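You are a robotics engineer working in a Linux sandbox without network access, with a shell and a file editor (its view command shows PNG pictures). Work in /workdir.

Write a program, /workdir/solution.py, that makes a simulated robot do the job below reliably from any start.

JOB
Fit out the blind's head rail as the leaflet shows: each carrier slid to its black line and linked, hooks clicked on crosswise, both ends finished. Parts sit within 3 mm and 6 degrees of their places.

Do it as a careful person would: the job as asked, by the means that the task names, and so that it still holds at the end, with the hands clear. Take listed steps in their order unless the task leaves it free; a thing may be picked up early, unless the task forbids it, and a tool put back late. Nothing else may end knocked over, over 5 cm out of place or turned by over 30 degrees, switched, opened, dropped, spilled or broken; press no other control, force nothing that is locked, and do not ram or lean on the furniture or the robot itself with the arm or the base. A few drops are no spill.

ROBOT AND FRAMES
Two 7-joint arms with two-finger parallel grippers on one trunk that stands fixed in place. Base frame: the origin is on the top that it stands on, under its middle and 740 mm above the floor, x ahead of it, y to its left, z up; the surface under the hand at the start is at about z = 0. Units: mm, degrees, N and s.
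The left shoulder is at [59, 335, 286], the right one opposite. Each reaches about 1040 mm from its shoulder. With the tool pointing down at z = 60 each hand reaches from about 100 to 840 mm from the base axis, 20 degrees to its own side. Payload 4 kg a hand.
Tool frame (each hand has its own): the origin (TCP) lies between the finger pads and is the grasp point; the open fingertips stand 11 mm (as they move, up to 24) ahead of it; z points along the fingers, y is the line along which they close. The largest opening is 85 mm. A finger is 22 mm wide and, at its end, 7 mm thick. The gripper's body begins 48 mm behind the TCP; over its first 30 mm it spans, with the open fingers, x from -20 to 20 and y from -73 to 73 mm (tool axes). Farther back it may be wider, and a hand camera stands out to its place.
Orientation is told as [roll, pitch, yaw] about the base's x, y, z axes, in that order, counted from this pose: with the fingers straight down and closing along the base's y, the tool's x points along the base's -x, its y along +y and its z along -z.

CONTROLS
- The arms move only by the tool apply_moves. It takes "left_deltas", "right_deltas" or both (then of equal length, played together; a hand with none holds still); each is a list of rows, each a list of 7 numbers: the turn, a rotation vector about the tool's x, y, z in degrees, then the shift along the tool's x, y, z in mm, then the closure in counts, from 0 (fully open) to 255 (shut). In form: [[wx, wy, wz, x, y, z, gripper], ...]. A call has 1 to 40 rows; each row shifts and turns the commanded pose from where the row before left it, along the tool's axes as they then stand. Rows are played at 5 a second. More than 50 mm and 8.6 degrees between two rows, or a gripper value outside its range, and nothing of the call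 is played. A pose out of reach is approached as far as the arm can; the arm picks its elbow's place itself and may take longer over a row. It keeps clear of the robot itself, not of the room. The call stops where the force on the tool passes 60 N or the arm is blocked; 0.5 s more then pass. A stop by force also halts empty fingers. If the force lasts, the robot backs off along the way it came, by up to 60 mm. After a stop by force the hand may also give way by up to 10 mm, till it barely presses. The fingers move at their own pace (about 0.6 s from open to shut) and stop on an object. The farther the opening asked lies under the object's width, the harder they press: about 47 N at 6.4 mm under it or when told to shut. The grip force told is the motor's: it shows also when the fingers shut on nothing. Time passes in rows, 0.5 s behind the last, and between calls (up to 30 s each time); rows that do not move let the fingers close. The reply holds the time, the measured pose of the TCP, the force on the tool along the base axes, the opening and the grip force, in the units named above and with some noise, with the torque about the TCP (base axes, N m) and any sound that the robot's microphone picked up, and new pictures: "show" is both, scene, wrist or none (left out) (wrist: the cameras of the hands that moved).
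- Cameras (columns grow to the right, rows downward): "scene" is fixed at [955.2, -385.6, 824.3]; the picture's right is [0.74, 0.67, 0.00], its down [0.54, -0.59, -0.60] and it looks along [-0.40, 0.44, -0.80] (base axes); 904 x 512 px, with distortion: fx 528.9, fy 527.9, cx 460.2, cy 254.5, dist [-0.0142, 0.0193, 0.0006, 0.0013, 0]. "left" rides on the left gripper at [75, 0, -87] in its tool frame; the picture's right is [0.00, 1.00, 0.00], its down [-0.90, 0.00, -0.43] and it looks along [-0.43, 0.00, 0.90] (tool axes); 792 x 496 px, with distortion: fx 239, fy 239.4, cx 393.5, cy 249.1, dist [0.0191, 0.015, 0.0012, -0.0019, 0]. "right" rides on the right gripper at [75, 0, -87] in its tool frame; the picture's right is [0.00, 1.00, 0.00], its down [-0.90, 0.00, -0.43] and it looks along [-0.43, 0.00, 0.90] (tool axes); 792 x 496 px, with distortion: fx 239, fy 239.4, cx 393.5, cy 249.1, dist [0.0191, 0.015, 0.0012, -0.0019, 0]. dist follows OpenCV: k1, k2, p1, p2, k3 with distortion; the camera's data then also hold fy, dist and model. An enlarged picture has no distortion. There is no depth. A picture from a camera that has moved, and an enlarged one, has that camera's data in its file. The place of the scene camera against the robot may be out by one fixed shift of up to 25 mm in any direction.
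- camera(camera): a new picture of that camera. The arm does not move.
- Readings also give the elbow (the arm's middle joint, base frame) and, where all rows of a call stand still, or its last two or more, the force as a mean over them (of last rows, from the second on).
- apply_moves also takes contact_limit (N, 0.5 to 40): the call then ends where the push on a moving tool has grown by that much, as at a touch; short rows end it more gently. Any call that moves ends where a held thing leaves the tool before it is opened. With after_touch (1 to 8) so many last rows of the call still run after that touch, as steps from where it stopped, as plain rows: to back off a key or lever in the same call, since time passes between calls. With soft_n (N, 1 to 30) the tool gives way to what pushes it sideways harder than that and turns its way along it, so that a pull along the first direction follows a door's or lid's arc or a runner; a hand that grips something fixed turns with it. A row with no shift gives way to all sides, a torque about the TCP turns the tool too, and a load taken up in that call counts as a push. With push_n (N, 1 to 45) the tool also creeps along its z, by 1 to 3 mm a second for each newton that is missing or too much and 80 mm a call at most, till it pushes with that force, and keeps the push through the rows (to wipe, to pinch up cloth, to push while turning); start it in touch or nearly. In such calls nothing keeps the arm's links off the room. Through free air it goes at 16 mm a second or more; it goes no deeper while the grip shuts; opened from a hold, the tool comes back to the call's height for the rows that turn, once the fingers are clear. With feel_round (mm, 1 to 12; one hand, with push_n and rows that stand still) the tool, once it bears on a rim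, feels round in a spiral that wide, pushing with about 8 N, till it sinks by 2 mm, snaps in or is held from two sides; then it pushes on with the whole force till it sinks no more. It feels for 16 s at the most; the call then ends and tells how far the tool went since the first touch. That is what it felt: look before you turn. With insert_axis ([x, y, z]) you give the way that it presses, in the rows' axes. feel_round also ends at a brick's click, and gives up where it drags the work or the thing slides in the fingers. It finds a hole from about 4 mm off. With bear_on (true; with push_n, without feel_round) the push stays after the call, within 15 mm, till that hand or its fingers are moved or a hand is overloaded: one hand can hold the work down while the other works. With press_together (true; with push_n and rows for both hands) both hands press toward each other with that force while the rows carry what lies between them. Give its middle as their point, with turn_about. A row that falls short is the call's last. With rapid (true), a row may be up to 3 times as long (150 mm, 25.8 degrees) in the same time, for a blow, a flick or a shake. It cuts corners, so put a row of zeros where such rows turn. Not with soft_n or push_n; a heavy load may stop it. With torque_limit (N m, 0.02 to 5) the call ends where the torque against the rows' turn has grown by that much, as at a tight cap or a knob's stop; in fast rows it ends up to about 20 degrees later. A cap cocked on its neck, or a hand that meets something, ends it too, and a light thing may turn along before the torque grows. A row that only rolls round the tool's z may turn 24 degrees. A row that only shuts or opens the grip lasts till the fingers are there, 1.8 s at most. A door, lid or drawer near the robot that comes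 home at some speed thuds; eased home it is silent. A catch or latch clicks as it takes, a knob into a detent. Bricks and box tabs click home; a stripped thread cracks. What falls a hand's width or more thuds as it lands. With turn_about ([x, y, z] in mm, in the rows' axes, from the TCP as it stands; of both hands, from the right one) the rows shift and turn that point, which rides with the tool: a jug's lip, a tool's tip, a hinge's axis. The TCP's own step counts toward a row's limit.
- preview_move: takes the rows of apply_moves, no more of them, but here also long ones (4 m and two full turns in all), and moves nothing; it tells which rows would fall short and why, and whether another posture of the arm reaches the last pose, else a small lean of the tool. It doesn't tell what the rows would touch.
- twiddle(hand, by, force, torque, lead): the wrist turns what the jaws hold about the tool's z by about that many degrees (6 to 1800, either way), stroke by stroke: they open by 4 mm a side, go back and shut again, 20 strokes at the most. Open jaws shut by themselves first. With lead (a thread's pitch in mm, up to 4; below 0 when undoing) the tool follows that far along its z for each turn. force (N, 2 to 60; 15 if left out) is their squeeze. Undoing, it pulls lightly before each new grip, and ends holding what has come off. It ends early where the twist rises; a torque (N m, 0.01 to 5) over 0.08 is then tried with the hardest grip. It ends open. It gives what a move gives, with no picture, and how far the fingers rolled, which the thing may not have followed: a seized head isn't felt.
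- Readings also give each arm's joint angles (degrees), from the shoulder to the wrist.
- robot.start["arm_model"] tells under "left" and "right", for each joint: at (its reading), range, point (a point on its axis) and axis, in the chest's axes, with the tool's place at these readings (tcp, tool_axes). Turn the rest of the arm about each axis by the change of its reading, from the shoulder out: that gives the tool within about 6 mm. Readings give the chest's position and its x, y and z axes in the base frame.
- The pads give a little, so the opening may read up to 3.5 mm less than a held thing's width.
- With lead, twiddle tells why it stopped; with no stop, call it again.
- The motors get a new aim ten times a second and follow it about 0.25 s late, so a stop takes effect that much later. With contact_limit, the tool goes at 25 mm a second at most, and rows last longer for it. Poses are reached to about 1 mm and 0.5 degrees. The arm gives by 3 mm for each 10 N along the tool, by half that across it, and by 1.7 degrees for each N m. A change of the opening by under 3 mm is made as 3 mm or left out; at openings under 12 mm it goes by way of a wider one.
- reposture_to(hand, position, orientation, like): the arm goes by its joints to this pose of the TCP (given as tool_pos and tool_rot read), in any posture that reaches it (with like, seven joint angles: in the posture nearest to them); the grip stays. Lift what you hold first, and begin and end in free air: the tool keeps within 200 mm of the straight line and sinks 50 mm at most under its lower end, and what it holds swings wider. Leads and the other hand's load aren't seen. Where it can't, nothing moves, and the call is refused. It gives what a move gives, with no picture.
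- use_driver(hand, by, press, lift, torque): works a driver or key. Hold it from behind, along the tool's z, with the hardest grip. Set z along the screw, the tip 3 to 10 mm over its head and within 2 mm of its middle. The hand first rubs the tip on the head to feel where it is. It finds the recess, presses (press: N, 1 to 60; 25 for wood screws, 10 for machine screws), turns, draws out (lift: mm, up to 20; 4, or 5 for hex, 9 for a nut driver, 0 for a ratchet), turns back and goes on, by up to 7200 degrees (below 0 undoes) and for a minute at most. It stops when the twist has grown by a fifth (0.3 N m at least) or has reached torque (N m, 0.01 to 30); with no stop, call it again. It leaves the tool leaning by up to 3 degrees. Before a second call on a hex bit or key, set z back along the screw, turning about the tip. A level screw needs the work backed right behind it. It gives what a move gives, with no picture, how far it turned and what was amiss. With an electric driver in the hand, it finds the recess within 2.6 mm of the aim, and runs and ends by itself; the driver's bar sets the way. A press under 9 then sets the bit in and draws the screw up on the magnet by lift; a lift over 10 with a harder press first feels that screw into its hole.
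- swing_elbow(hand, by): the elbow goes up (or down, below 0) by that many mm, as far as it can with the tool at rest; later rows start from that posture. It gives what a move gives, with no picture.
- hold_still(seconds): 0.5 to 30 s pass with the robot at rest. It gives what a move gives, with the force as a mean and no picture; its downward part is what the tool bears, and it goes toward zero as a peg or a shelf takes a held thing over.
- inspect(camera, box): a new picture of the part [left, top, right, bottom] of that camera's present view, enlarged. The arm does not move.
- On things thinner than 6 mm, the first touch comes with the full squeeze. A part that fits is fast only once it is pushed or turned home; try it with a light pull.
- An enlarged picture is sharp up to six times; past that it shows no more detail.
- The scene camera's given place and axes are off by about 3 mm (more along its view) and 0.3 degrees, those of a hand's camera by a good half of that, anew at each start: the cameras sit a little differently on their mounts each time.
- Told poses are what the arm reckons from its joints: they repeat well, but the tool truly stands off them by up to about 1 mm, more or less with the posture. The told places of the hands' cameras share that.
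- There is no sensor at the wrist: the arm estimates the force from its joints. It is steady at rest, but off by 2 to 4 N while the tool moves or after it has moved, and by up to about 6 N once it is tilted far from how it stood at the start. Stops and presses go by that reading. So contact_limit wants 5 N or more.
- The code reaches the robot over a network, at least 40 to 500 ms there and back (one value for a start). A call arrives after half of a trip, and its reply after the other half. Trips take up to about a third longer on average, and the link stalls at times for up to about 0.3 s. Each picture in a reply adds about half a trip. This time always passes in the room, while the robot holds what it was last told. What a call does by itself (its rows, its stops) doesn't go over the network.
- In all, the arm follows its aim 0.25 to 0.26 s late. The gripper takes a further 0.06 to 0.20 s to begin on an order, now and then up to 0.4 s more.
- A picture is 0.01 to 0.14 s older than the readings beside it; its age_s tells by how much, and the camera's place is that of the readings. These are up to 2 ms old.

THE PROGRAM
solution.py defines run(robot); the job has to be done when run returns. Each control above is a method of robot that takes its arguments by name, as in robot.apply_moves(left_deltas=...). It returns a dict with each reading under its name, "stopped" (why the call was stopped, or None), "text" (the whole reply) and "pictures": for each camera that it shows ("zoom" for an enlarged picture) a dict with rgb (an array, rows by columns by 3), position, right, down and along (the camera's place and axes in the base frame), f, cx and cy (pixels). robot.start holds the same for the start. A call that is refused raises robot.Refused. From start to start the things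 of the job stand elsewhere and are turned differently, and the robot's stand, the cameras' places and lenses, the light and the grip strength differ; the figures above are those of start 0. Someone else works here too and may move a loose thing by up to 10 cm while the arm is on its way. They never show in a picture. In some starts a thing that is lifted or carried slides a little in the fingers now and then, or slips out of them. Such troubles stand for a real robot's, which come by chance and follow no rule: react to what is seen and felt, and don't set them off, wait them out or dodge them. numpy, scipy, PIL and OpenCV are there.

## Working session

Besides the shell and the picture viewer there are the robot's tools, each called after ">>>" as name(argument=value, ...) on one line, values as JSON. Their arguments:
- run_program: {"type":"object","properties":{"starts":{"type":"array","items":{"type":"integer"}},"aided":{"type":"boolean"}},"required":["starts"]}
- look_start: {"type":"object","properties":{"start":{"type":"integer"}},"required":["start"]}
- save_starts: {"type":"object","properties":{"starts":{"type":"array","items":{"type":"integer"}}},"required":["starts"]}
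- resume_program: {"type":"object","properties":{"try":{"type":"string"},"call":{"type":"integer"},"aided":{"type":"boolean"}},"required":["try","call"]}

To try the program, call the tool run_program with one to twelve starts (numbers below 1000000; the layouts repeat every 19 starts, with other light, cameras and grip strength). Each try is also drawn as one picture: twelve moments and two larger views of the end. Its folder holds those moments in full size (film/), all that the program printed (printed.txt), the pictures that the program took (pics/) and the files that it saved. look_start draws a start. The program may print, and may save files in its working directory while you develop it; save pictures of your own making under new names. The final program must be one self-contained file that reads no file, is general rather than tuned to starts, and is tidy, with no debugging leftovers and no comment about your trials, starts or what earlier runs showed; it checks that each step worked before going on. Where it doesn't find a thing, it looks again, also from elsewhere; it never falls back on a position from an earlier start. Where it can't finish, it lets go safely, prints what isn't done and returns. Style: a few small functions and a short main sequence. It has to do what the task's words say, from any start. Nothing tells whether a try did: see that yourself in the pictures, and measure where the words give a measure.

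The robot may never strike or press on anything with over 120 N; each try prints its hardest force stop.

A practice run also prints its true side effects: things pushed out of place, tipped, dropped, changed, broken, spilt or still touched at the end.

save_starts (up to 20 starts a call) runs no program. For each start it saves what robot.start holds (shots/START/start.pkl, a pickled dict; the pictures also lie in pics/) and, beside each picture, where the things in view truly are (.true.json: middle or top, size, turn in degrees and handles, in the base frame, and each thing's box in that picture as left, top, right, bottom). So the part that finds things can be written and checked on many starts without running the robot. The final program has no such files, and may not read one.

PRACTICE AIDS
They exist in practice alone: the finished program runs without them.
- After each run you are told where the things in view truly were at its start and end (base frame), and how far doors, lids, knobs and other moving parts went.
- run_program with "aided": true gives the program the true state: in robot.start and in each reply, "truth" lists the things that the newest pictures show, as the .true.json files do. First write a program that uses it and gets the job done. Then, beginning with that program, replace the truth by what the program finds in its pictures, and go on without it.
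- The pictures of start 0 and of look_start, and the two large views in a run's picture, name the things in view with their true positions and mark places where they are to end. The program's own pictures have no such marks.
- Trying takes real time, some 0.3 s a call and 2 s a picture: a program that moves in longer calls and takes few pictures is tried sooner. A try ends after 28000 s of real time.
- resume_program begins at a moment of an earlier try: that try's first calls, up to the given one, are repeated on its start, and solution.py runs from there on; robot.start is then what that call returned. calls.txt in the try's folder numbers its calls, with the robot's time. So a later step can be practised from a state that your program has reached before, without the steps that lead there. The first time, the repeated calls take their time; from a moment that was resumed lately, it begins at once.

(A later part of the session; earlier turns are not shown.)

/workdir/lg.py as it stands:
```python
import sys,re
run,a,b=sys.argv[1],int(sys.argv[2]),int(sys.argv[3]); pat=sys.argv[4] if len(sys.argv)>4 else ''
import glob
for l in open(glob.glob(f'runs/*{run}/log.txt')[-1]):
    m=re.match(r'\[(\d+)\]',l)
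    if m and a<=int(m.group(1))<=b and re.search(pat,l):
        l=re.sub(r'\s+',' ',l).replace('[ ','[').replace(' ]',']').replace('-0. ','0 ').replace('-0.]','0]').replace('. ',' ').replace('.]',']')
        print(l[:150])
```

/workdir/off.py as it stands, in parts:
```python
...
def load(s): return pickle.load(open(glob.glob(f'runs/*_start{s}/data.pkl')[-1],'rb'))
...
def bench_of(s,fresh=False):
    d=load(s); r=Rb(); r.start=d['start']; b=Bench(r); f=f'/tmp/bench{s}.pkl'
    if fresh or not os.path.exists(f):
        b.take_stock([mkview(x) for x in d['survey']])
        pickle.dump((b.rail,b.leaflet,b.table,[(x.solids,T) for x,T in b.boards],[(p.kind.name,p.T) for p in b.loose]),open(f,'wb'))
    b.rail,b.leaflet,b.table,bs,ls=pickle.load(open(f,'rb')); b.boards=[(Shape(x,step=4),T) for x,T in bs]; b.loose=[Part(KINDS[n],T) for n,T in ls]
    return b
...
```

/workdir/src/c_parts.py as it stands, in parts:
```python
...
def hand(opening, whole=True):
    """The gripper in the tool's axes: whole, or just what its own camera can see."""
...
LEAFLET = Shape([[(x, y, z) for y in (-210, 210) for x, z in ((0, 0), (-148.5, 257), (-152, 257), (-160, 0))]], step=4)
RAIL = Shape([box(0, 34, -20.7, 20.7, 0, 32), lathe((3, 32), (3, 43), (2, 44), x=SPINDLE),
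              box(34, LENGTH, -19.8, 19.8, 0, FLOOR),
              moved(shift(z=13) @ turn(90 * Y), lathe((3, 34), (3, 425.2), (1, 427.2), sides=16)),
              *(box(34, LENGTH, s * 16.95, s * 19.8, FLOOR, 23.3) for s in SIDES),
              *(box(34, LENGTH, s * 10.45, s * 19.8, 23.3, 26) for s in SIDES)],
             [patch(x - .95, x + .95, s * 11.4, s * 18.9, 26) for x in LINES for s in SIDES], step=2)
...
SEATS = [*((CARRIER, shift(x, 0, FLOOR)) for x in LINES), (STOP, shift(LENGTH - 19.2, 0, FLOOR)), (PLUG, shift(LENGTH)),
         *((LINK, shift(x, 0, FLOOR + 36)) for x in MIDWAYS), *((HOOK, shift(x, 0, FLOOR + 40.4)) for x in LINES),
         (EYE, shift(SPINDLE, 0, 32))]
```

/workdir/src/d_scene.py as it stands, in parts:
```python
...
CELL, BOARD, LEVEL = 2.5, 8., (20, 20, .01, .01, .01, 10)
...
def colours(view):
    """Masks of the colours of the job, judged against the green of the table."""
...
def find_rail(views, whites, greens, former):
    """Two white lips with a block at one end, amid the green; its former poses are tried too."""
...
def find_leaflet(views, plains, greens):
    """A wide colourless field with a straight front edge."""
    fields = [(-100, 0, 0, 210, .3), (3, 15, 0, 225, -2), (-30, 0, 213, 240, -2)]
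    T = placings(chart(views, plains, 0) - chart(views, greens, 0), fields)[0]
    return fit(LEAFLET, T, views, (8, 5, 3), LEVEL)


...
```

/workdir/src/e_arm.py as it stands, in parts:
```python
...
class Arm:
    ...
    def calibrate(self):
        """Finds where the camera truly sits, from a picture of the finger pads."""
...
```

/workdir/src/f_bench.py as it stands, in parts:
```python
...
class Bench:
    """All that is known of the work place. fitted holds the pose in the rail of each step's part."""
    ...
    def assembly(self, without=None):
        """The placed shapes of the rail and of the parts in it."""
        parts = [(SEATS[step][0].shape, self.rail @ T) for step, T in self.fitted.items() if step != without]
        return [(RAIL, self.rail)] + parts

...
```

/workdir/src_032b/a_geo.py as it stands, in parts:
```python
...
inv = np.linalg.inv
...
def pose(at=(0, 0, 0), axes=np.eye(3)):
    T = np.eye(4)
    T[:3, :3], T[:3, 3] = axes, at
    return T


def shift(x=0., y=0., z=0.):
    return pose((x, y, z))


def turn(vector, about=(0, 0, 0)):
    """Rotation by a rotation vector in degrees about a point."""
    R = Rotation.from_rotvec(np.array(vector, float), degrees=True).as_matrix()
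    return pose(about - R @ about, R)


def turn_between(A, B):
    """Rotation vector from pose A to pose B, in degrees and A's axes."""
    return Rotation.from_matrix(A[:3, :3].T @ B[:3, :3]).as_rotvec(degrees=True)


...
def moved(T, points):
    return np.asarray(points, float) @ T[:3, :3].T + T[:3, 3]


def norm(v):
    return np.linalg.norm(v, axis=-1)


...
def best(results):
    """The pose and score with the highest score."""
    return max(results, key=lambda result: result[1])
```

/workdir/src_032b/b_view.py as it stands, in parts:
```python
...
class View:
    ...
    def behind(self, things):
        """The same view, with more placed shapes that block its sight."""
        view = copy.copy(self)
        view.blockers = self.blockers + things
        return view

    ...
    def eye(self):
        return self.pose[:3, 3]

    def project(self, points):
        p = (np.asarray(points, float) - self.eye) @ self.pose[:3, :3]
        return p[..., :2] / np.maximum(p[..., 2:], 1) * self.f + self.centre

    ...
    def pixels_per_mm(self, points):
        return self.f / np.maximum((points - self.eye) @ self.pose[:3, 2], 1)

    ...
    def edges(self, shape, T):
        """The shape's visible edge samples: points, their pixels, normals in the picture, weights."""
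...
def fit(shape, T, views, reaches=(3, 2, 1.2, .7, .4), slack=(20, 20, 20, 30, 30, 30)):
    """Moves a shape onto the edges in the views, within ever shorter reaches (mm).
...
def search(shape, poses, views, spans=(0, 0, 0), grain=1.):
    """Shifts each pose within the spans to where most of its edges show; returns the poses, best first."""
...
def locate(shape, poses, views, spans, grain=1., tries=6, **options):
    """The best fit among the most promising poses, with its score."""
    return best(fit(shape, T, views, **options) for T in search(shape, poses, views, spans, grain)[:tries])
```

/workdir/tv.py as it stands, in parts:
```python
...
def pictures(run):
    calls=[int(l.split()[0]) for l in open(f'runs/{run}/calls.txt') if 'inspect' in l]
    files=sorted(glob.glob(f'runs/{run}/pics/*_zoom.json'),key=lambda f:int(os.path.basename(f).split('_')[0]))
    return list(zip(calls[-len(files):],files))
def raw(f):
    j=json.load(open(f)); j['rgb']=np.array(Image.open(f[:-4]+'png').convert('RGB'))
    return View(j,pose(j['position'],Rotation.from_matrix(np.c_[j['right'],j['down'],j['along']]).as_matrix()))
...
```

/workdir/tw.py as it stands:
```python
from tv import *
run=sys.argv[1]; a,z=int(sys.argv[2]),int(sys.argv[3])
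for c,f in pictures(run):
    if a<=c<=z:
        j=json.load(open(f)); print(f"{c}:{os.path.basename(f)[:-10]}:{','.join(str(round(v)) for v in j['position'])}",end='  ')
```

View /tmp/m.png

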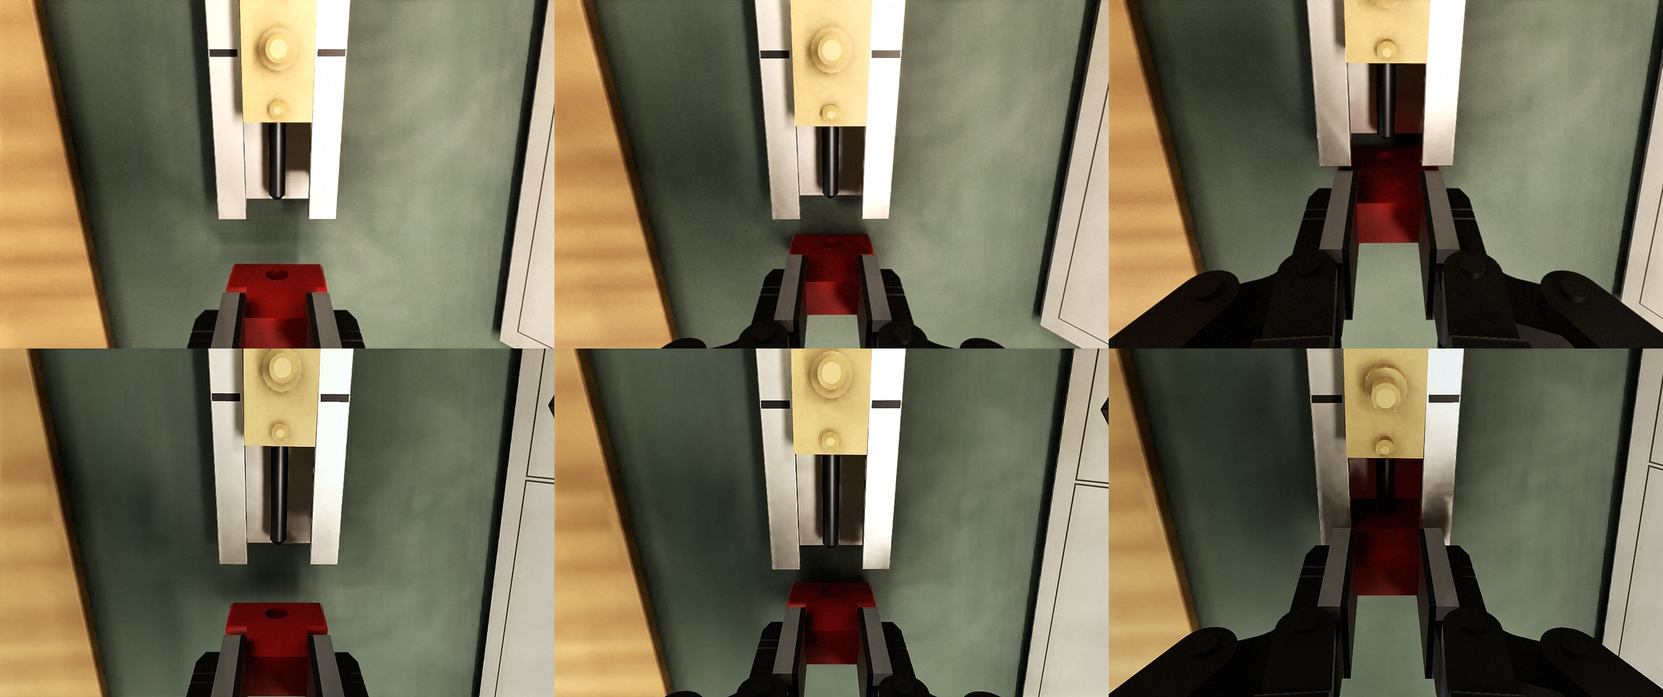

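```bash
cd /workdir; cat > tu.py <<'E'
import re,glob,sys
num=lambda s:[float(x) for x in s.split()]
for f in sorted(sum((glob.glob(f'runs/{r}*/log.txt') for r in sys.argv[1:]),[])):
    L=[l for l in open(f) if re.search(r' e \[|fingers|STAND_UP|HAND_OVER',l)]
    mv=lambda l:re.search(r' e \[(.*?)\].* F \[(.*?)\]',l)
    for i in range(1,len(L)-2):
        m=re.search(r'fingers (\S+) (\S+) \[(.*?)\]',L[i])
        j=i-1-('HAND_OVER' in L[i-1])
        if m and float(m.group(1))>0 and mv(L[j]) and 'STOP' not in L[j]:
            e,F=map(num,mv(L[j]).groups())
            if abs(e[2])>1.1:
                n=next(l for l in L[i+1:] if mv(l))
                print(f[5:17],L[i].split()[0],'SU' if any('STAND_UP' in l for l in L[i-3:i]) else '  ','before ez',e[2],'Fz',F[2],'open Fz',num(m.group(3))[2],'next',('close,' if 'fingers' in L[i+1] else '')+' ez',num(mv(n).group(1))[2])
E
python3 tu.py 029 032 | awk '{print}' | head -60
```

```text
029_start155 [172]    before ez 1.3 Fz -1.5 open Fz -1.2 next  ez -0.1
029_start155 [307]    before ez 1.2 Fz 1.3 open Fz 0.8 next  ez 0.1
029_start155 [670]    before ez 1.3 Fz 2.3 open Fz 0.2 next  ez -0.4
029_start155 [838]    before ez -2.7 Fz -0.4 open Fz -0.3 next  ez -1.2
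029_start155 [842]    before ez -1.2 Fz -0.5 open Fz -0.5 next  ez -1.2
029_start156 [101]    before ez -1.3 Fz 0.1 open Fz 0.2 next  ez -0.9
029_start156 [166] SU before ez 1.4 Fz 0.3 open Fz 0.0 next  ez 1.2
029_start156 [256]    before ez 1.2 Fz 0.6 open Fz 0.9 next  ez -1.6
029_start156 [312]    before ez 1.4 Fz 2.5 open Fz 3.3 next  ez 0.3
029_start156 [344] SU before ez 2.4 Fz 7.9 open Fz 2.4 next  ez 2.4
029_start156 [615]    before ez 2.1 Fz 5.4 open Fz 1.0 next  ez 0.6
029_start156 [629]    before ez 1.2 Fz 3.8 open Fz 0.9 next  ez -0.8
029_start157 [316]    before ez 1.3 Fz 3.4 open Fz 0.2 next  ez -0.4
029_start157 [457]    before ez 1.2 Fz 0.5 open Fz 0.8 next  ez -0.2
029_start157 [702]    before ez 1.2 Fz -2.5 open Fz -4.2 next  ez 0.1
029_start157 [790]    before ez 2.4 Fz 5.7 open Fz 0.7 next  ez 0.3
029_start157 [864]    before ez 1.4 Fz 6.2 open Fz 2.4 next  ez -0.3
029_start158 [3]    before ez -1.8 Fz 0.3 open Fz 0.3 next close, ez -0.7
029_start158 [88] SU before ez 2.0 Fz 7.6 open Fz 2.3 next  ez 2.0
029_start158 [343]    before ez 1.2 Fz 3.9 open Fz 1.1 next  ez -0.5
029_start158 [485]    before ez 1.7 Fz 5.8 open Fz 2.2 next  ez -0.1
029_start158 [803]    before ez -1.9 Fz -0.2 open Fz -0.2 next  ez 0.5
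029_start158 [867]    before ez 2.7 Fz 6.6 open Fz 0.0 next  ez 0.1
029_start158 [987]    before ez 1.5 Fz 1.4 open Fz -0.9 next  ez -0.1
029_start158 [1012]    before ez 1.5 Fz 1.6 open Fz 1.7 next  ez 0.2
029_start158 [1045]    before ez 1.2 Fz -0.3 open Fz -0.2 next  ez 0.4
029_start158 [1056]    before ez -2.4 Fz 1.6 open Fz 1.6 next  ez -0.9
029_start159 [44]    before ez -1.3 Fz 0.1 open Fz 0.1 next  ez -0.5
029_start159 [445]    before ez 1.4 Fz 4.3 open Fz 0.5 next  ez -0.2
029_start159 [485]    before ez -1.6 Fz -2.3 open Fz -2.2 next  ez 0.5
029_start159 [566]    before ez 1.3 Fz 3.5 open Fz 0.5 next  ez 0.5
029_start159 [684]    before ez 1.3 Fz 1.3 open Fz -1.4 next  ez -0.2
029_start159 [722]    before ez 2.2 Fz 6.8 open Fz 1.5 next  ez 0.2
029_start159 [751]    before ez 1.7 Fz 3.4 open Fz -0.7 next  ez -0.0
029_start159 [788]    before ez 1.2 Fz 0.6 open Fz -0.6 next  ez -0.4
029_start160 [206] SU before ez 2.7 Fz 6.1 open Fz -0.6 next  ez 2.6
029_start160 [333]    before ez 1.4 Fz 3.3 open Fz 0.2 next  ez -0.3
029_start160 [488]    before ez 2.5 Fz 4.6 open Fz 0.4 next  ez -0.2
029_start160 [525]    before ez 1.2 Fz 2.3 open Fz 0.4 next  ez -0.3
029_start160 [648]    before ez 1.3 Fz 2.5 open Fz -0.6 next  ez -0.4
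029_start161 [24]    before ez -1.4 Fz 1.0 open Fz 1.0 next  ez 0.1
029_start161 [331]    before ez 1.2 Fz 3.7 open Fz 0.7 next  ez 0.5
029_start161 [734]    before ez 1.6 Fz 4.5 open Fz 2.2 next  ez 0.1
029_start161 [773]    before ez 1.9 Fz 6.5 open Fz 2.6 next  ez 0.4
029_start162 [51]    before ez -1.8 Fz 0.4 open Fz 0.7 next  ez -0.3
029_start162 [219]    before ez 1.4 Fz 0.8 open Fz -1.2 next  ez 0.2
029_start162 [485]    before ez 1.8 Fz 3.6 open Fz -0.5 next  ez 0.0
029_start162 [704]    before ez 1.6 Fz 3.3 open Fz 1.4 next  ez -0.1
029_start162 [934]    before ez -1.3 Fz -3.1 open Fz -2.4 next  ez -0.8
029_start162 [942]    before ez 1.3 Fz -0.2 open Fz -3.4 next  ez 0.2
032_start163 [143]    before ez 3.5 Fz 7.5 open Fz 1.8 next  ez 0.7
032_start163 [229] SU before ez 3.5 Fz 8.8 open Fz 1.2 next  ez 3.5
032_start163 [706]    before ez 1.6 Fz 5.2 open Fz 1.9 next  ez 0.2
032_start163 [825]    before ez 1.2 Fz -0.9 open Fz -1.3 next  ez 0.3
032_start164 [275] SU before ez 2.9 Fz 9.5 open Fz 0.0 next  ez 2.9
032_start164 [474]    before ez 1.3 Fz 3.7 open Fz 0.8 next  ez 0.8
032_start164 [513]    before ez 1.8 Fz 5.5 open Fz 1.1 next  ez 0.4
032_start164 [527]    before ez 1.2 Fz 5.6 open Fz 1.5 next  ez -0.2
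032_start164 [534]    before ez 1.7 Fz 0.0 open Fz 0.0 next  ez -1.0
032_start164 [618]    before ez 1.3 Fz 3.2 open Fz 1.2 next  ez -0.5
```

```bash
cd /workdir; python3 lg.py 032_start163 227 240 ' e \[|fingers|STAND' | cut -c1-120; echo; python3 lg.py 032_start164 273 285 ' e \[|fingers|STAND' | cut -c1-120; echo;  python3 lg.py 029_start160 204 214 ' e \[|fingers|STAND' | cut -c1-120; python3 tu.py 029 032 | grep SU
```

```text
[227] r [419.4 -302.6 53.4] e [0.3 0.1 3.5] 0.3 F [-1.6 0.5 1.4] w 18.8 p [372 27 -85] STOP the force on the tool change
[228] r [419.8 -302.7 53.4] e [0.7 0 3.5] 0.3 F [-2.7 0.8 8.8] w 18.8 p [372 27 -85] 
[229] fingers 28.0 27.7 [-1.1 0.8 1.2] 
[230] r [419.8 -302.6 53.4] e [0.7 0.1 3.5] 0.3 F [-1.1 0.8 1.1] w 27.7 p [372 27 -85] 
[231] r [570.2 -419.2 143.6] e [0.3 0 -0.4] 0.2 F [-1.8 0.2 1.2] w 27.7 p [548 58 81] 
[232] r [569.9 -419.8 72.1] e [0 -0.6 0.2] 0.2 F [-2.1 -0.8 0.4] w 27.7 p [531 48 81] 
[233] r [569.6 -418.5 49.3] e [-0.3 0.7 -0.2] 0.2 F [0.4 0 1.4] w 27.7 p [526 45 81] 
[234] fingers 36.7 37.0 [0.4 0 1.4] 
[235] r [570 -418.3 79.3] e [0.2 0.7 -0.2] 0.2 F [0.9 -0.2 -1] w 37.0 p [532 49 81] 
[236] r [309.3 -629.6 229.5] e [-0.7 0.4 -0.5] 0.2 F [-0.1 0.6 0.2] w 37.0 p [464 61 0] 
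[237] l [591.1 274.4 334.5] e [0.7 0.3 -0.5] 0.2 F [-1 0.2 -0.4] w 27.7 p [642 90 -7] 
[238] fingers 85.2 85.1 [-1.1 0.2 -0.4] 

[273] l [375.4 226.8 52.7] e [0.5 -0.2 2.9] 0.2 F [0.4 -1 0.9] w 18.9 p [341 23 73] STOP the force on the tool changed b
[274] l [375.5 226.7 52.7] e [0.6 -0.3 2.9] 0.2 F [-1.3 -0.4 9.5] w 18.9 p [341 23 73] 
[275] fingers 28.0 27.6 [1.3 -0.4 0] 
[276] l [375.5 226.7 52.7] e [0.6 -0.3 2.9] 0.2 F [1.3 -0.3 -0.1] w 27.6 p [341 23 73] 
[277] fingers 0 18.9 [1.2 -0.3 0] 
[278] l [375.4 226.9 56.6] e [0.5 -0.1 0.2] 0.2 F [-1.2 -0.3 0.7] w 18.9 p [342 24 73] 
[280] l [374.5 200.5 56.3] e [0.2 -0.1 -0.1] 0.2 F [1.8 1.5 0.2] w 18.9 p [350 25 69] 
[282] l [374.1 185 56.1] e [0.1 0.3 -0.3] 0.3 F [0.6 2.6 -1.7] w 18.9 p [356 26 67] 
[284] fingers 28.0 27.6 [0.7 2.7 -1.7] 
[285] l [374 184.5 86.7] e [0 -0.3 0.4] 0.2 F [-1 1.2 -2.9] w 27.6 p [364 31 67] 

[204] STAND_UP 
[205] l [420.4 379.1 52.5] e [1.3 -0.2 2.7] 0.2 F [-1.2 -0.7 6.1] w 18.9 p [374 27 96] 
[206] fingers 28.0 27.6 [-0.3 -1.1 -0.6] 
[207] l [420.3 379.2 52.4] e [1.2 -0.1 2.6] 0.2 F [-0.3 -1.5 -0.3] w 27.6 p [374 27 96] 
[208] fingers 0 18.9 [-0.3 -1.6 -0.1] 
[209] l [419.4 379.2 56.7] e [0.3 -0.1 0.5] 0.2 F [0.3 -0.8 -0.3] w 18.9 p [374 28 96] 
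[211] l [418.8 352.1 56.4] e [0 0 0.2] 0.3 F [0.5 0.9 -1.7] w 18.9 p [371 27 92] 
[213] l [419.4 327.4 56.2] e [0.3 0.4 0] 0.3 F [-0.1 -1 -1.3] w 18.9 p [369 27 89] 
029_start156 [166] SU before ez 1.4 Fz 0.3 open Fz 0.0 next  ez 1.2
029_start156 [344] SU before ez 2.4 Fz 7.9 open Fz 2.4 next  ez 2.4
029_start158 [88] SU before ez 2.0 Fz 7.6 open Fz 2.3 next  ez 2.0
029_start160 [206] SU before ez 2.7 Fz 6.1 open Fz -0.6 next  ez 2.6
032_start163 [229] SU before ez 3.5 Fz 8.8 open Fz 1.2 next  ez 3.5
032_start164 [275] SU before ez 2.9 Fz 9.5 open Fz 0.0 next  ez 2.9
032_start173 [129] SU before ez 1.2 Fz 2.4 open Fz -1.3 next close, ez -0.6
032_start173 [302] SU before ez 1.3 Fz 2.3 open Fz -0.4 next close, ez -0.6
```

```bash
cd /workdir; python3 tv.py 033_start181 420 19 86 75 | grep -v high | cut -c1-90 | head -30; cat > tx.py <<'E'
from tv import *
run=sys.argv[1]; r=Rb(); r.start=pickle.load(open(f'shots/0/start.pkl','rb')); b=Bench(r); mount=b.arms[0].mount
group=[]; ims=[]
for call,f in pictures(run):
    j=json.load(open(f))
    if j['position'][2]>400 and call>5: group.append(f)
    if len(group)==8:
        views=[raw(f) for f in group]; views=[v.behind([(hand(85,False),v.pose@inv(mount))]) for v in views]; group=[]
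        found=[colours(v) for v in views]; T,s=find_leaflet(views,[c['plain'] for c in found],[c['table'] for c in found])
        if not ims: T0=T
        s0=fit(LEAFLET,T0,views,(8,5,3),LEVEL)[1]
        print(call,T[:2,3].round(),round(np.degrees(np.arctan2(T[1,0],T[0,0]))),round(s,2),'from first',round(s0,2),flush=True); ims.append(1)
E
python3 tx.py 033_start178
```

```text
841 903 tool [ 16.   0. 110.] rail 3.9 wand eye 16 None
852 914 tool [461.   4.  69.] rail -2.5 end plug 6 None
856 918 tool [454.   4.  30.] rail -1.3 end plug 6 None
862 924 tool [410.   6.  84.] rail 14.2 end stop 5 -1.8
869 931 tool [411.   7.  84.] rail 14.2 end stop 5 None
876 938 tool [400.   7.  83.] rail 14.0 end stop 5 -4.5
883 946 tool [415.   8.  81.] rail -3.6 end stop 5 -5.8
890 953 tool [410.   7.  84.] rail -2.9 end stop 5 None
922 985 tool [414.  85.  84.] rail 12.2 end stop 5 None
948 1012 tool [415. 113.  85.] rail -3.2 end stop 5 None
974 [ 64.92 104.12 111.8 ] the lines on the rail do not show
975 [ 64.92 104.12 111.8 ] the lines on the rail do not show
1000 [ 57.79 100.84 113.31] the lines on the rail do not show
1001 [ 57.79 100.84 113.31] the lines on the rail do not show
1026 [ 57.27 104.97 116.55] the lines on the rail do not show
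1050 1116 tool [298.  -1. 114.] rail -1.0 hook 14 -5.0
1057 1123 tool [297.   1. 114.] rail -0.9 hook 14 0.2
1060 1126 tool [216.   1. 114.] rail -0.8 hook 13 -0.2
1063 1129 tool [135.   2. 113.] rail -0.7 hook 12 1.1
1066 1132 tool [ 54.   2. 113.] rail -0.5 hook 11 1.9
1073 1139 tool [ 54.   2. 114.] rail -0.6 hook 11 0.2
1077 [93.73 -0.41 98.32] the rail is not where it was
1081 1147 tool [175.  -0.  98.] rail -2.6 link 8 1.3
1085 1151 tool [256.  -0.  98.] rail -2.5 link 9 3.1
1092 1158 tool [256.  -0.  98.] rail -2.4 link 9 1.6
1096 [336.7   -1.12  97.64] the rail is not where it was
1103 1170 tool [337.  -0.  98.] rail -0.5 link 10 -0.8
22 [479. 448.] 10 0.29 from first 0.3
144 [357. 139.] -46 0.69 from first 0.23
409 [232. 527.] 134 0.12 from first 0.22
850 [358. 133.] -47 0.47 from first 0.17
909 [454. 437.] 16 0.3 from first 0.19
931 [466. 382.] 17 0.26 from first 0.19
953 [465. 450.] 11 0.31 from first 0.19
975 [474. 359.] 16 0.28 from first 0.2
997 [352. 123.] -45 0.65 from first 0.2
```

>>> save_starts(starts=[172,176,178,181,187])

```text
shots/172: start.pkl, pics/000_scene.true.json, pics/000_right.true.json, pics/000_left.true.json
shots/176: start.pkl, pics/000_scene.true.json, pics/000_right.true.json, pics/000_left.true.json
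shots/178: start.pkl, pics/000_scene.true.json, pics/000_right.true.json, pics/000_left.true.json
shots/181: start.pkl, pics/000_scene.true.json, pics/000_right.true.json, pics/000_left.true.json
shots/187: start.pkl, pics/000_scene.true.json, pics/000_right.true.json, pics/000_left.true.json
```

```bash
cd /workdir; cat > tx.py <<'E'
from tv import *
def surveys(run):
    """(call, views) for each survey of a clean run, with calibrated cameras"""
    s=int(run.split('start')[1]); r=Rb(); r.start=pickle.load(open(f'shots/{s}/start.pkl','rb')); b=Bench(r); told=[a.mount for a in b.arms]; group=[]
    for call,f in pictures(run):
        j=json.load(open(f))
        if j['position'][2]<400: continue
        v=raw(f); k=int(j['position'][1]<0); arm=b.arms[k]; arm.T=v.pose@inv(told[k])
        if not arm.calibrated:
            arm.set_fingers=lambda o:0; arm.photo=lambda p:v; arm.calibrate(); continue
        v.pose=arm.T@arm.mount; group.append(v.behind([(hand(85,False),arm.T)]))
        if len(group)==8: yield call,b,group; group=[]
if __name__=='__main__':
  for run in sys.argv[1:]:
    T0=None
    for call,b,views in surveys(run):
        found=[colours(v) for v in views]; T,s=find_leaflet(views,[c['plain'] for c in found],[c['table'] for c in found])
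        if T0 is None: T0=T
        s0=fit(LEAFLET,T0,views,(8,5,3),LEVEL)[1]
        print(run,call,T[:2,3].round(),round(np.degrees(np.arctan2(T[1,0],T[0,0]))),round(s,2),'from first',round(s0,2),flush=True)
E
python3 tx.py 033_start178 033_start181
```

```text
033_start178 26 [354. 138.] -46 0.75 from first 0.77
033_start178 148 [354. 139.] -46 0.75 from first 0.77
033_start178 413 [354. 138.] -46 0.75 from first 0.75
033_start178 854 [347. 123.] -46 0.74 from first 0.61
033_start178 913 [453. 431.] 16 0.31 from first 0.63
033_start178 935 [465. 376.] 17 0.27 from first 0.58
033_start178 957 [462. 448.] 11 0.3 from first 0.61
033_start178 979 [470. 360.] 15 0.24 from first 0.57
033_start178 1001 [350. 122.] -45 0.75 from first 0.4
033_start181 26 [348.  26.] -5 0.89 from first 0.89
033_start181 75 [348.  27.] -5 0.87 from first 0.87
033_start181 508 [348.  26.] -5 0.86 from first 0.86
033_start181 636 [348.  25.] -5 0.87 from first 0.86
033_start181 916 [347.  26.] -5 0.89 from first 0.89
033_start181 942 [333.  32.] -1 0.87 from first 0.48
033_start181 968 [319.  38.] 2 0.78 from first 0.35
033_start181 994 [318.  37.] 2 0.84 from first 0.38
033_start181 1020 [318.  37.] 2 0.86 from first 0.37
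033_start181 1045 [318.  38.] 2 0.77 from first 0.36
```

```bash
cd /workdir; cat > ty.py <<'E'
from tx import *
run='033_start178'; call,b,views=next(surveys(run)); found=[colours(v) for v in views]; T0,s=find_leaflet(views,[c['plain'] for c in found],[c['table'] for c in found])
for call,f in pictures(run):
    if not 380<call<900: continue
    v=raw(f)
    if v.eye[2]>400 or abs(moved(inv(T0),v.eye)[0])>150: continue
    if v.edges(LEAFLET,T0)[3].sum()<80: continue
    T,s=best(fit(LEAFLET,T0@shift(x),[v],(3,2,1),(20,.01,.01,.01,.01,.01)) for x in range(-12,13,3))
    print(f'{call}:{(inv(T0)@T)[0,3]:.1f}({s:.1f})@{v.eye[0]:.0f},{v.eye[1]:.0f}',end='  ',flush=True)
E
python3 ty.py
```

```text
381:13.5(0.3)@130,-169  388:13.8(0.3)@129,-170  420:11.8(0.4)@130,-167  427:13.6(0.2)@123,-176  434:12.4(0.4)@131,-168  438:3.8(0.6)@152,-144  445:7.1(0.5)@153,-146  449:3.2(0.7)@209,-87  454:-6.0(0.8)@368,80  458:-7.2(0.8)@423,137  462:-7.7(0.8)@480,196  474:-7.3(0.7)@451,167  481:-7.4(0.6)@452,167  494:-0.1(0.6)@292,1  501:-0.1(0.5)@292,2  513:-6.0(0.7)@236,-57  520:-6.2(0.6)@237,-57  534:2.8(0.5)@180,-115  541:2.9(0.4)@180,-117  553:1.6(0.7)@482,92  720:3.0(0.5)@313,-84  769:-4.4(0.4)@258,-142  804:0.9(0.8)@507,228  809:0.7(0.8)@507,226  814:0.6(0.8)@507,226  819:0.6(0.8)@508,226  873:-9.3(0.3)@132,-168  880:12.9(0.3)@130,-169  887:-6.9(0.3)@139,-161  894:-11.1(0.2)@131,-173  
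```

```bash
cd /workdir; cat > tz.py <<'E'
from tx import *
for run,(x,y,a) in (('033_start181',(420,19,86)),('033_start178',(319,27,-133.3)),('033_start172',(420,29,90)),('033_start176',(369,-23,90)),('033_start187',(417,-137,89))):
  R0=shift(x,y)@turn(a*Z)@shift(-215)
  for call,b,views in surveys(run):
    if call<800: continue
    found=[colours(v) for v in views]; G=[c['table'] for c in found]; Lf,s=find_leaflet(views,[c['plain'] for c in found],G)
    if s>.45: leaf=Lf
    views=[v.behind([(LEAFLET,leaf)]) for v in views]; b.rail=R0; b.fitted={i:T for i,(k,T) in enumerate(SEATS)}
    vs=[v.behind(b.assembly()[1:]) for v in views]; d=lambda T:np.r_[(inv(R0)@T@shift(215))[:2,3]-(215,0),turn_between(R0,T)[2]].round(0)
    T,s=find_rail(vs,[c['white'] for c in found],G,[]); U,t=locate(RAIL,[R0],vs,(10,10,0),1.5,4,reaches=(4,3,2,1.4),slack=LEVEL)
    V,u=find_rail(vs,[c['white'] for c in found],G,[R0])
    print(run,call,'fresh',d(T),round(s,2),'former',d(U),round(t,2),'both',d(V),round(u,2),flush=True)
E
python3 tz.py
```

```text
033_start181 916 fresh [ 16. -10.  -0.] 0.54 former [-1. -1. -0.] 0.7 both [-1. -1. -0.] 0.7
033_start181 942 fresh [   6.  104. -177.] 0.5 former [-1. -1. -0.] 0.69 both [-1. -1. -0.] 0.7
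033_start181 968 fresh [  13.  119. -174.] 0.49 former [-1. -1. -0.] 0.71 both [-1. -1. -0.] 0.71
033_start181 994 fresh [  6. 118.   6.] 0.46 former [-1. -1. -0.] 0.65 both [-1. -1. -0.] 0.65
033_start181 1020 fresh [  5. 118.   6.] 0.52 former [-1. -1. -0.] 0.63 both [ 1. -1. -0.] 0.64
033_start181 1045 fresh [ 19. -10.  -0.] 0.55 former [-1. -1. -0.] 0.74 both [-1. -1. -0.] 0.74
033_start178 854 fresh [ 1. -3. -0.] 0.61 former [ 1. -3. -0.] 0.61 both [ 1. -3. -0.] 0.61
033_start178 913 fresh [-262. -339.  177.] 0.46 former [ 0. -2. -0.] 0.64 both [ 0. -2. -0.] 0.64
033_start178 935 fresh [-219. -298.  178.] 0.77 former [ 0. -2.  0.] 0.62 both [-219. -298.  178.] 0.77
033_start178 957 fresh [-281. -353.  178.] 0.38 former [ 0. -2. -0.] 0.62 both [ 0. -2. -0.] 0.62
033_start178 979 fresh [-207. -280.  178.] 0.78 former [ 0. -2.  0.] 0.62 both [-207. -280.  178.] 0.78
033_start178 1001 fresh [-214. -260.   -2.] 0.54 former [-1. -2.  0.] 0.61 both [-0. -2.  0.] 0.61
033_start172 943 fresh [ 1. -0. -0.] 0.69 former [ 1. -0. -0.] 0.69 both [ 1. -0. -0.] 0.69
033_start176 857 fresh [1. 2. 0.] 0.53 former [1. 2. 0.] 0.52 both [1. 2. 0.] 0.53
033_start187 894 fresh [-1. -3.  0.] 0.56 former [-1. -3.  0.] 0.55 both [-1. -3.  0.] 0.56
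```

```bash
cd /workdir; sed -n 819,836p runs/033_start178/calls.txt | tr '\n' ';'; python3 tw.py 033_start178 815 940; ls runs/033_start178/film; python3 - <<'E'
from tx import *
for call,b,views in surveys('033_start178'):
    if call==935:
        Image.fromarray(np.vstack([np.hstack([cv2.resize(v.rgb,(440,276)) for v in views[i:i+4]]) for i in (0,4)])).save('/tmp/m.png')
E
```

```text
819 1653.0 s inspect;820 1655.4 s apply_moves;821 1657.0 s apply_moves;822 1658.3 s apply_moves;823 1659.4 s apply_moves;824 1660.6 s apply_moves;825 1661.7 s apply_moves;826 1663.4 s apply_moves;827 1664.5 s apply_moves;828 1666.1 s apply_moves;829 1669.8 s apply_moves;830 1672.3 s apply_moves;831 1673.5 s apply_moves;832 1673.7 s inspect;833 1676.0 s apply_moves;834 1677.9 s apply_moves;835 1679.2 s apply_moves;836 1683.8 s apply_moves;819:879:508,226,198  832:892:201,-95,159  838:898:651,190,424  839:899:651,190,424  842:903:367,189,423  843:904:367,189,423  849:910:653,-188,422  850:911:653,-188,422  853:914:368,-188,422  854:915:368,-188,422  861:922:196,-99,159  862:923:196,-99,159  866:927:202,-94,120  868:929:207,-90,119  873:934:132,-168,173  880:941:130,-169,173  887:948:139,-161,174  894:956:131,-173,171  897:959:678,223,422  898:960:678,223,422  901:963:394,222,423  902:964:394,222,423  908:970:678,-222,423  909:971:678,-222,423  912:974:394,-222,423  913:975:394,-222,423  919:981:675,258,423  920:982:675,258,423  923:985:389,258,423  924:986:389,258,423  930:992:676,-259,423  931:993:676,-259,423  934:996:389,-258,422  935:997:389,-258,422  00_0s.png
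01_80s.png
02_118s.png
03_192s.png
04_315s.png
05_488s.png
06_682s.png
07_947s.png
08_1171s.png
09_1445s.png
10_1689s.png
11_2055s.png
```

View /tmp/m.png

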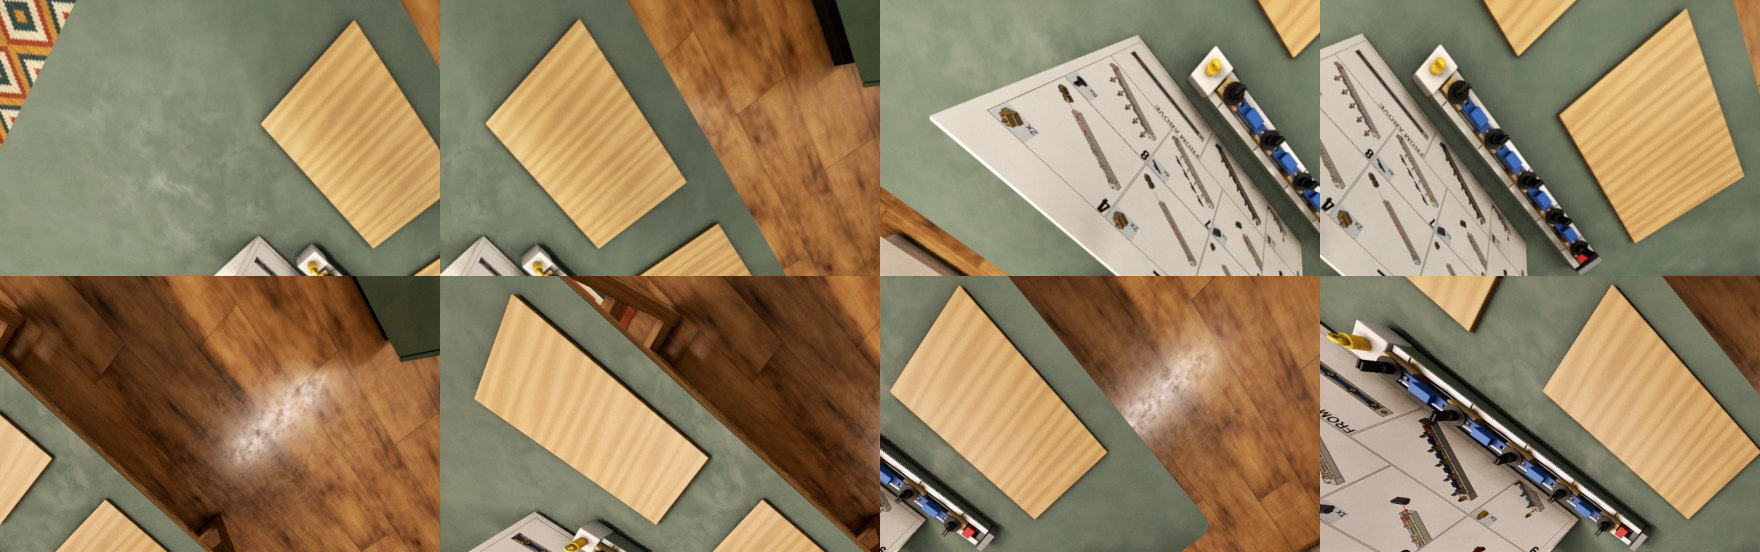

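View /workdir/runs/033_start178/film.png

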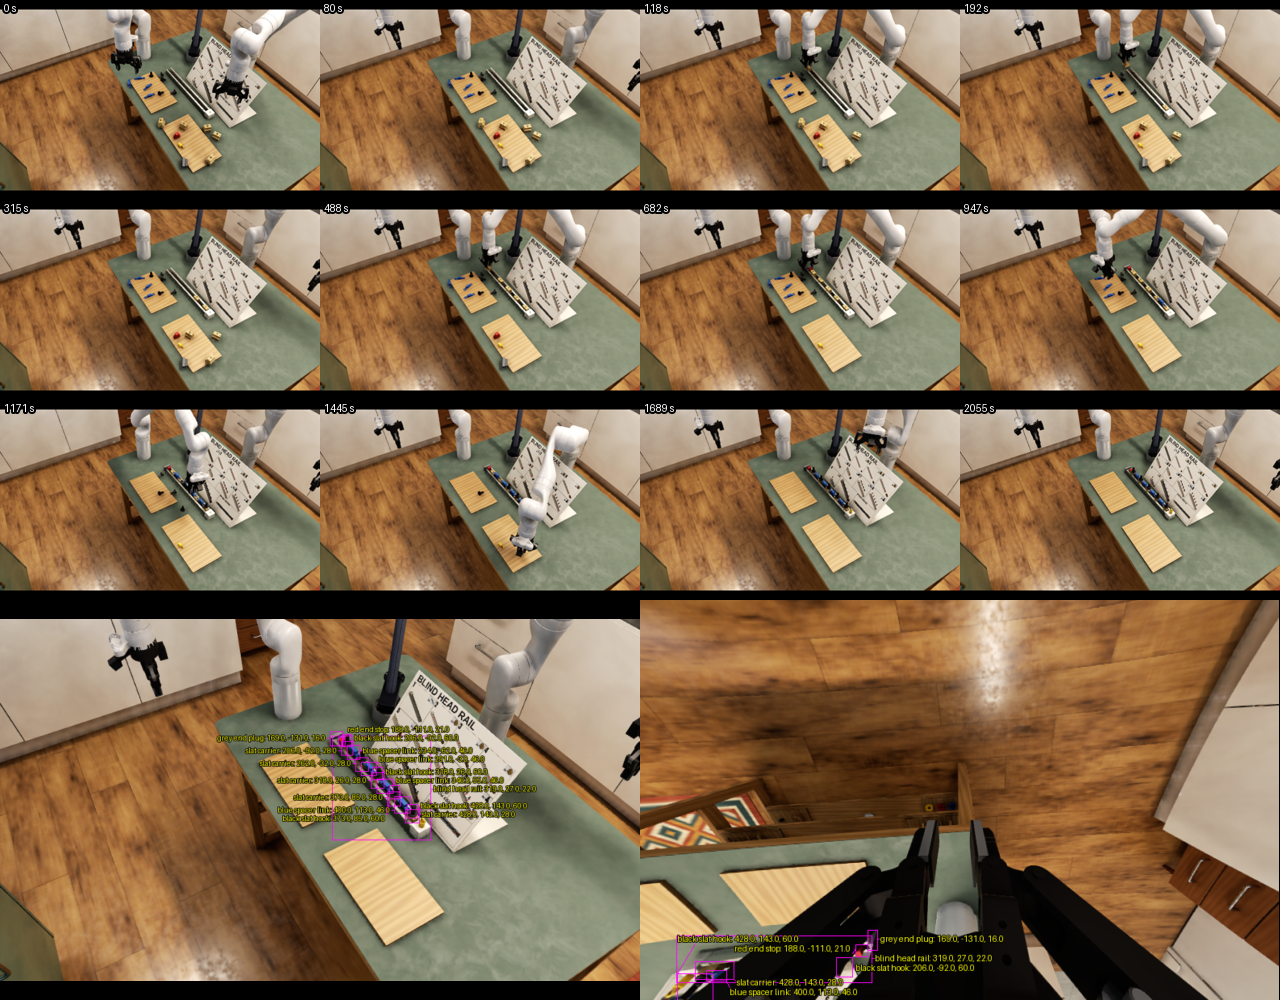

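```bash
cd /workdir; cat > ty.py <<'E'
from tx import *
run='033_start178'; call,b,views=next(surveys(run)); found=[colours(v) for v in views]; T0,s=find_leaflet(views,[c['plain'] for c in found],[c['table'] for c in found])
ims=[]
for call,f in pictures(run):
    if call not in (449,541,769,819,832,861): continue
    v=raw(f); im=v.rgb.copy()
    for u in v.edges(LEAFLET,T0)[1]: cv2.circle(im,(int(u[0]),int(u[1])),3,(255,0,255),-1)
    cv2.putText(im,str(call),(10,40),0,1.3,(255,255,0),3); ims.append(cv2.resize(im,(560,350)))
Image.fromarray(np.vstack([np.hstack(ims[:3]),np.hstack(ims[3:])])).save('/tmp/m.png')
E
python3 ty.py
```

```text
(no output)
```

View /tmp/m.png

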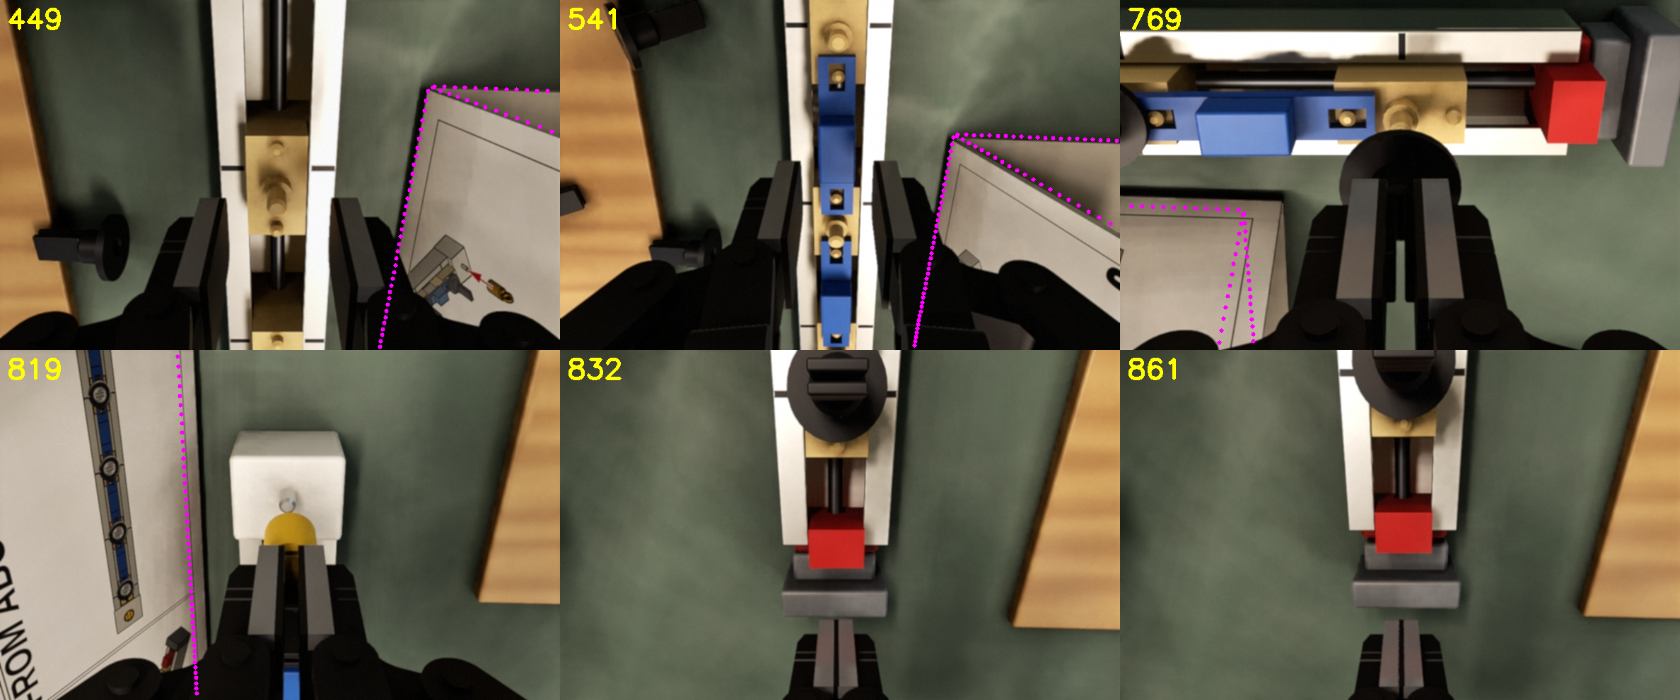

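```bash
cd /workdir; python3 tw.py 033_start178 541 772; cat > ty.py <<'E'
from tx import *
run='033_start178'; call,b,views=next(surveys(run)); found=[colours(v) for v in views]; T0,s=find_leaflet(views,[c['plain'] for c in found],[c['table'] for c in found])
ims=[]
for call,f in pictures(run):
    if not 541<call<769: continue
    v=raw(f); im=v.rgb.copy(); e=v.edges(LEAFLET,T0)
    if e[3].sum()<40: continue
    for u in e[1]: cv2.circle(im,(int(u[0]),int(u[1])),4,(255,0,255),-1)
    cv2.putText(im,str(call),(10,60),0,2,(255,255,0),4); ims.append(cv2.resize(im,(400,250)))
ims+=[ims[0]*0]*(-len(ims)%4)
Image.fromarray(np.vstack([np.hstack(ims[i:i+4]) for i in range(0,len(ims),4)])).save('/tmp/m.png')
E
python3 ty.py
```

```text
541:592:180,-117,184  543:594:178,-196,217  545:596:234,-291,217  553:605:482,92,203  564:616:283,-204,205  566:618:188,-149,206  580:633:697,101,212  583:636:642,195,212  595:648:516,-5,208  597:650:461,90,209  605:659:316,135,202  617:671:292,-67,176  619:673:347,-162,175  631:686:396,-118,180  633:688:451,-214,180  645:700:596,-86,199  647:702:540,11,200  659:715:637,34,216  661:717:582,129,216  669:725:261,78,202  681:737:360,13,202  683:739:415,-84,202  695:752:637,34,209  697:754:581,130,208  710:767:757,187,217  712:769:702,91,218  720:778:313,-84,203  731:789:346,-189,207  733:791:441,-134,207  745:803:385,-206,209  747:805:481,-151,209  759:818:481,-150,218  761:820:386,-205,218  769:828:258,-142,203  
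```

View /tmp/m.png

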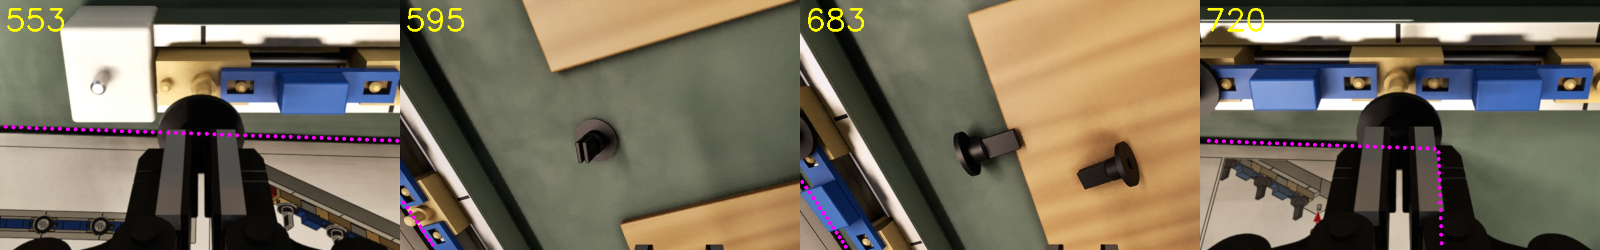

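```bash
cd /workdir; cat > tf.py <<'E'
from tv import *
for run in sorted(sum((glob.glob(f'runs/{r}*') for r in sys.argv[1:]),[])):
    s=int(run.split('start')[1]); b=bench_of(57+s%19); v=raw(f'{run}/pics/000_scene.json')
    fs=sorted(glob.glob(f'{run}/film/*.png')); A,B=(cv2.imread(f,0) for f in (fs[0],fs[-1])); k=A.shape[1]/v.rgb.shape[1]
    quad=moved(b.leaflet,[(-20,-190,35),(-20,190,35),(-135,190,234),(-135,-190,234)]); m=cv2.fillConvexPoly(np.zeros_like(A),np.int32(v.project(quad)*k),255)
    p=cv2.goodFeaturesToTrack(A,150,.03,4,mask=m)
    if p is None: print(run[5:],'-',end='; '); continue
    q,ok,err=cv2.calcOpticalFlowPyrLK(A,B,p,None,winSize=(21,21),maxLevel=3); good=(ok[:,0]>0)&(err[:,0]<np.percentile(err,40)+.1)
    print(run[5:].replace('_start',':'),round(float(np.median(norm((q-p)[good,0])))/k/v.pixels_per_mm(quad.mean(0)),1),end='; ')
E
python3 tf.py 02 03
```

```text
020:67 32.9; 020:68 0.0; 020:69 102.3; 020:70 133.3; 020:71 0.0; 020:72 0.0; 020:73 0.1; 020:74 0.1; 020:75 127.3; 021:76 0.1; 021:78 0.1; 022:81 0.0; 022:95 126.2; 022:96 180.1; 022:97 0.1; Traceback (most recent call last):
  File "/workdir/tf.py", line 3, in <module>
    s=int(run.split('start')[1]); b=bench_of(57+s%19); v=raw(f'{run}/pics/000_scene.json')
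                                                         ~~~^^^^^^^^^^^^^^^^^^^^^^^^^^^^^^
  File "/workdir/tv.py", line 7, in raw
    j=json.load(open(f)); j['rgb']=np.array(Image.open(f[:-4]+'png').convert('RGB'))
                ~~~~^^^
FileNotFoundError: [Errno 2] No such file or directory: 'runs/023_start81/pics/000_scene.json'
```

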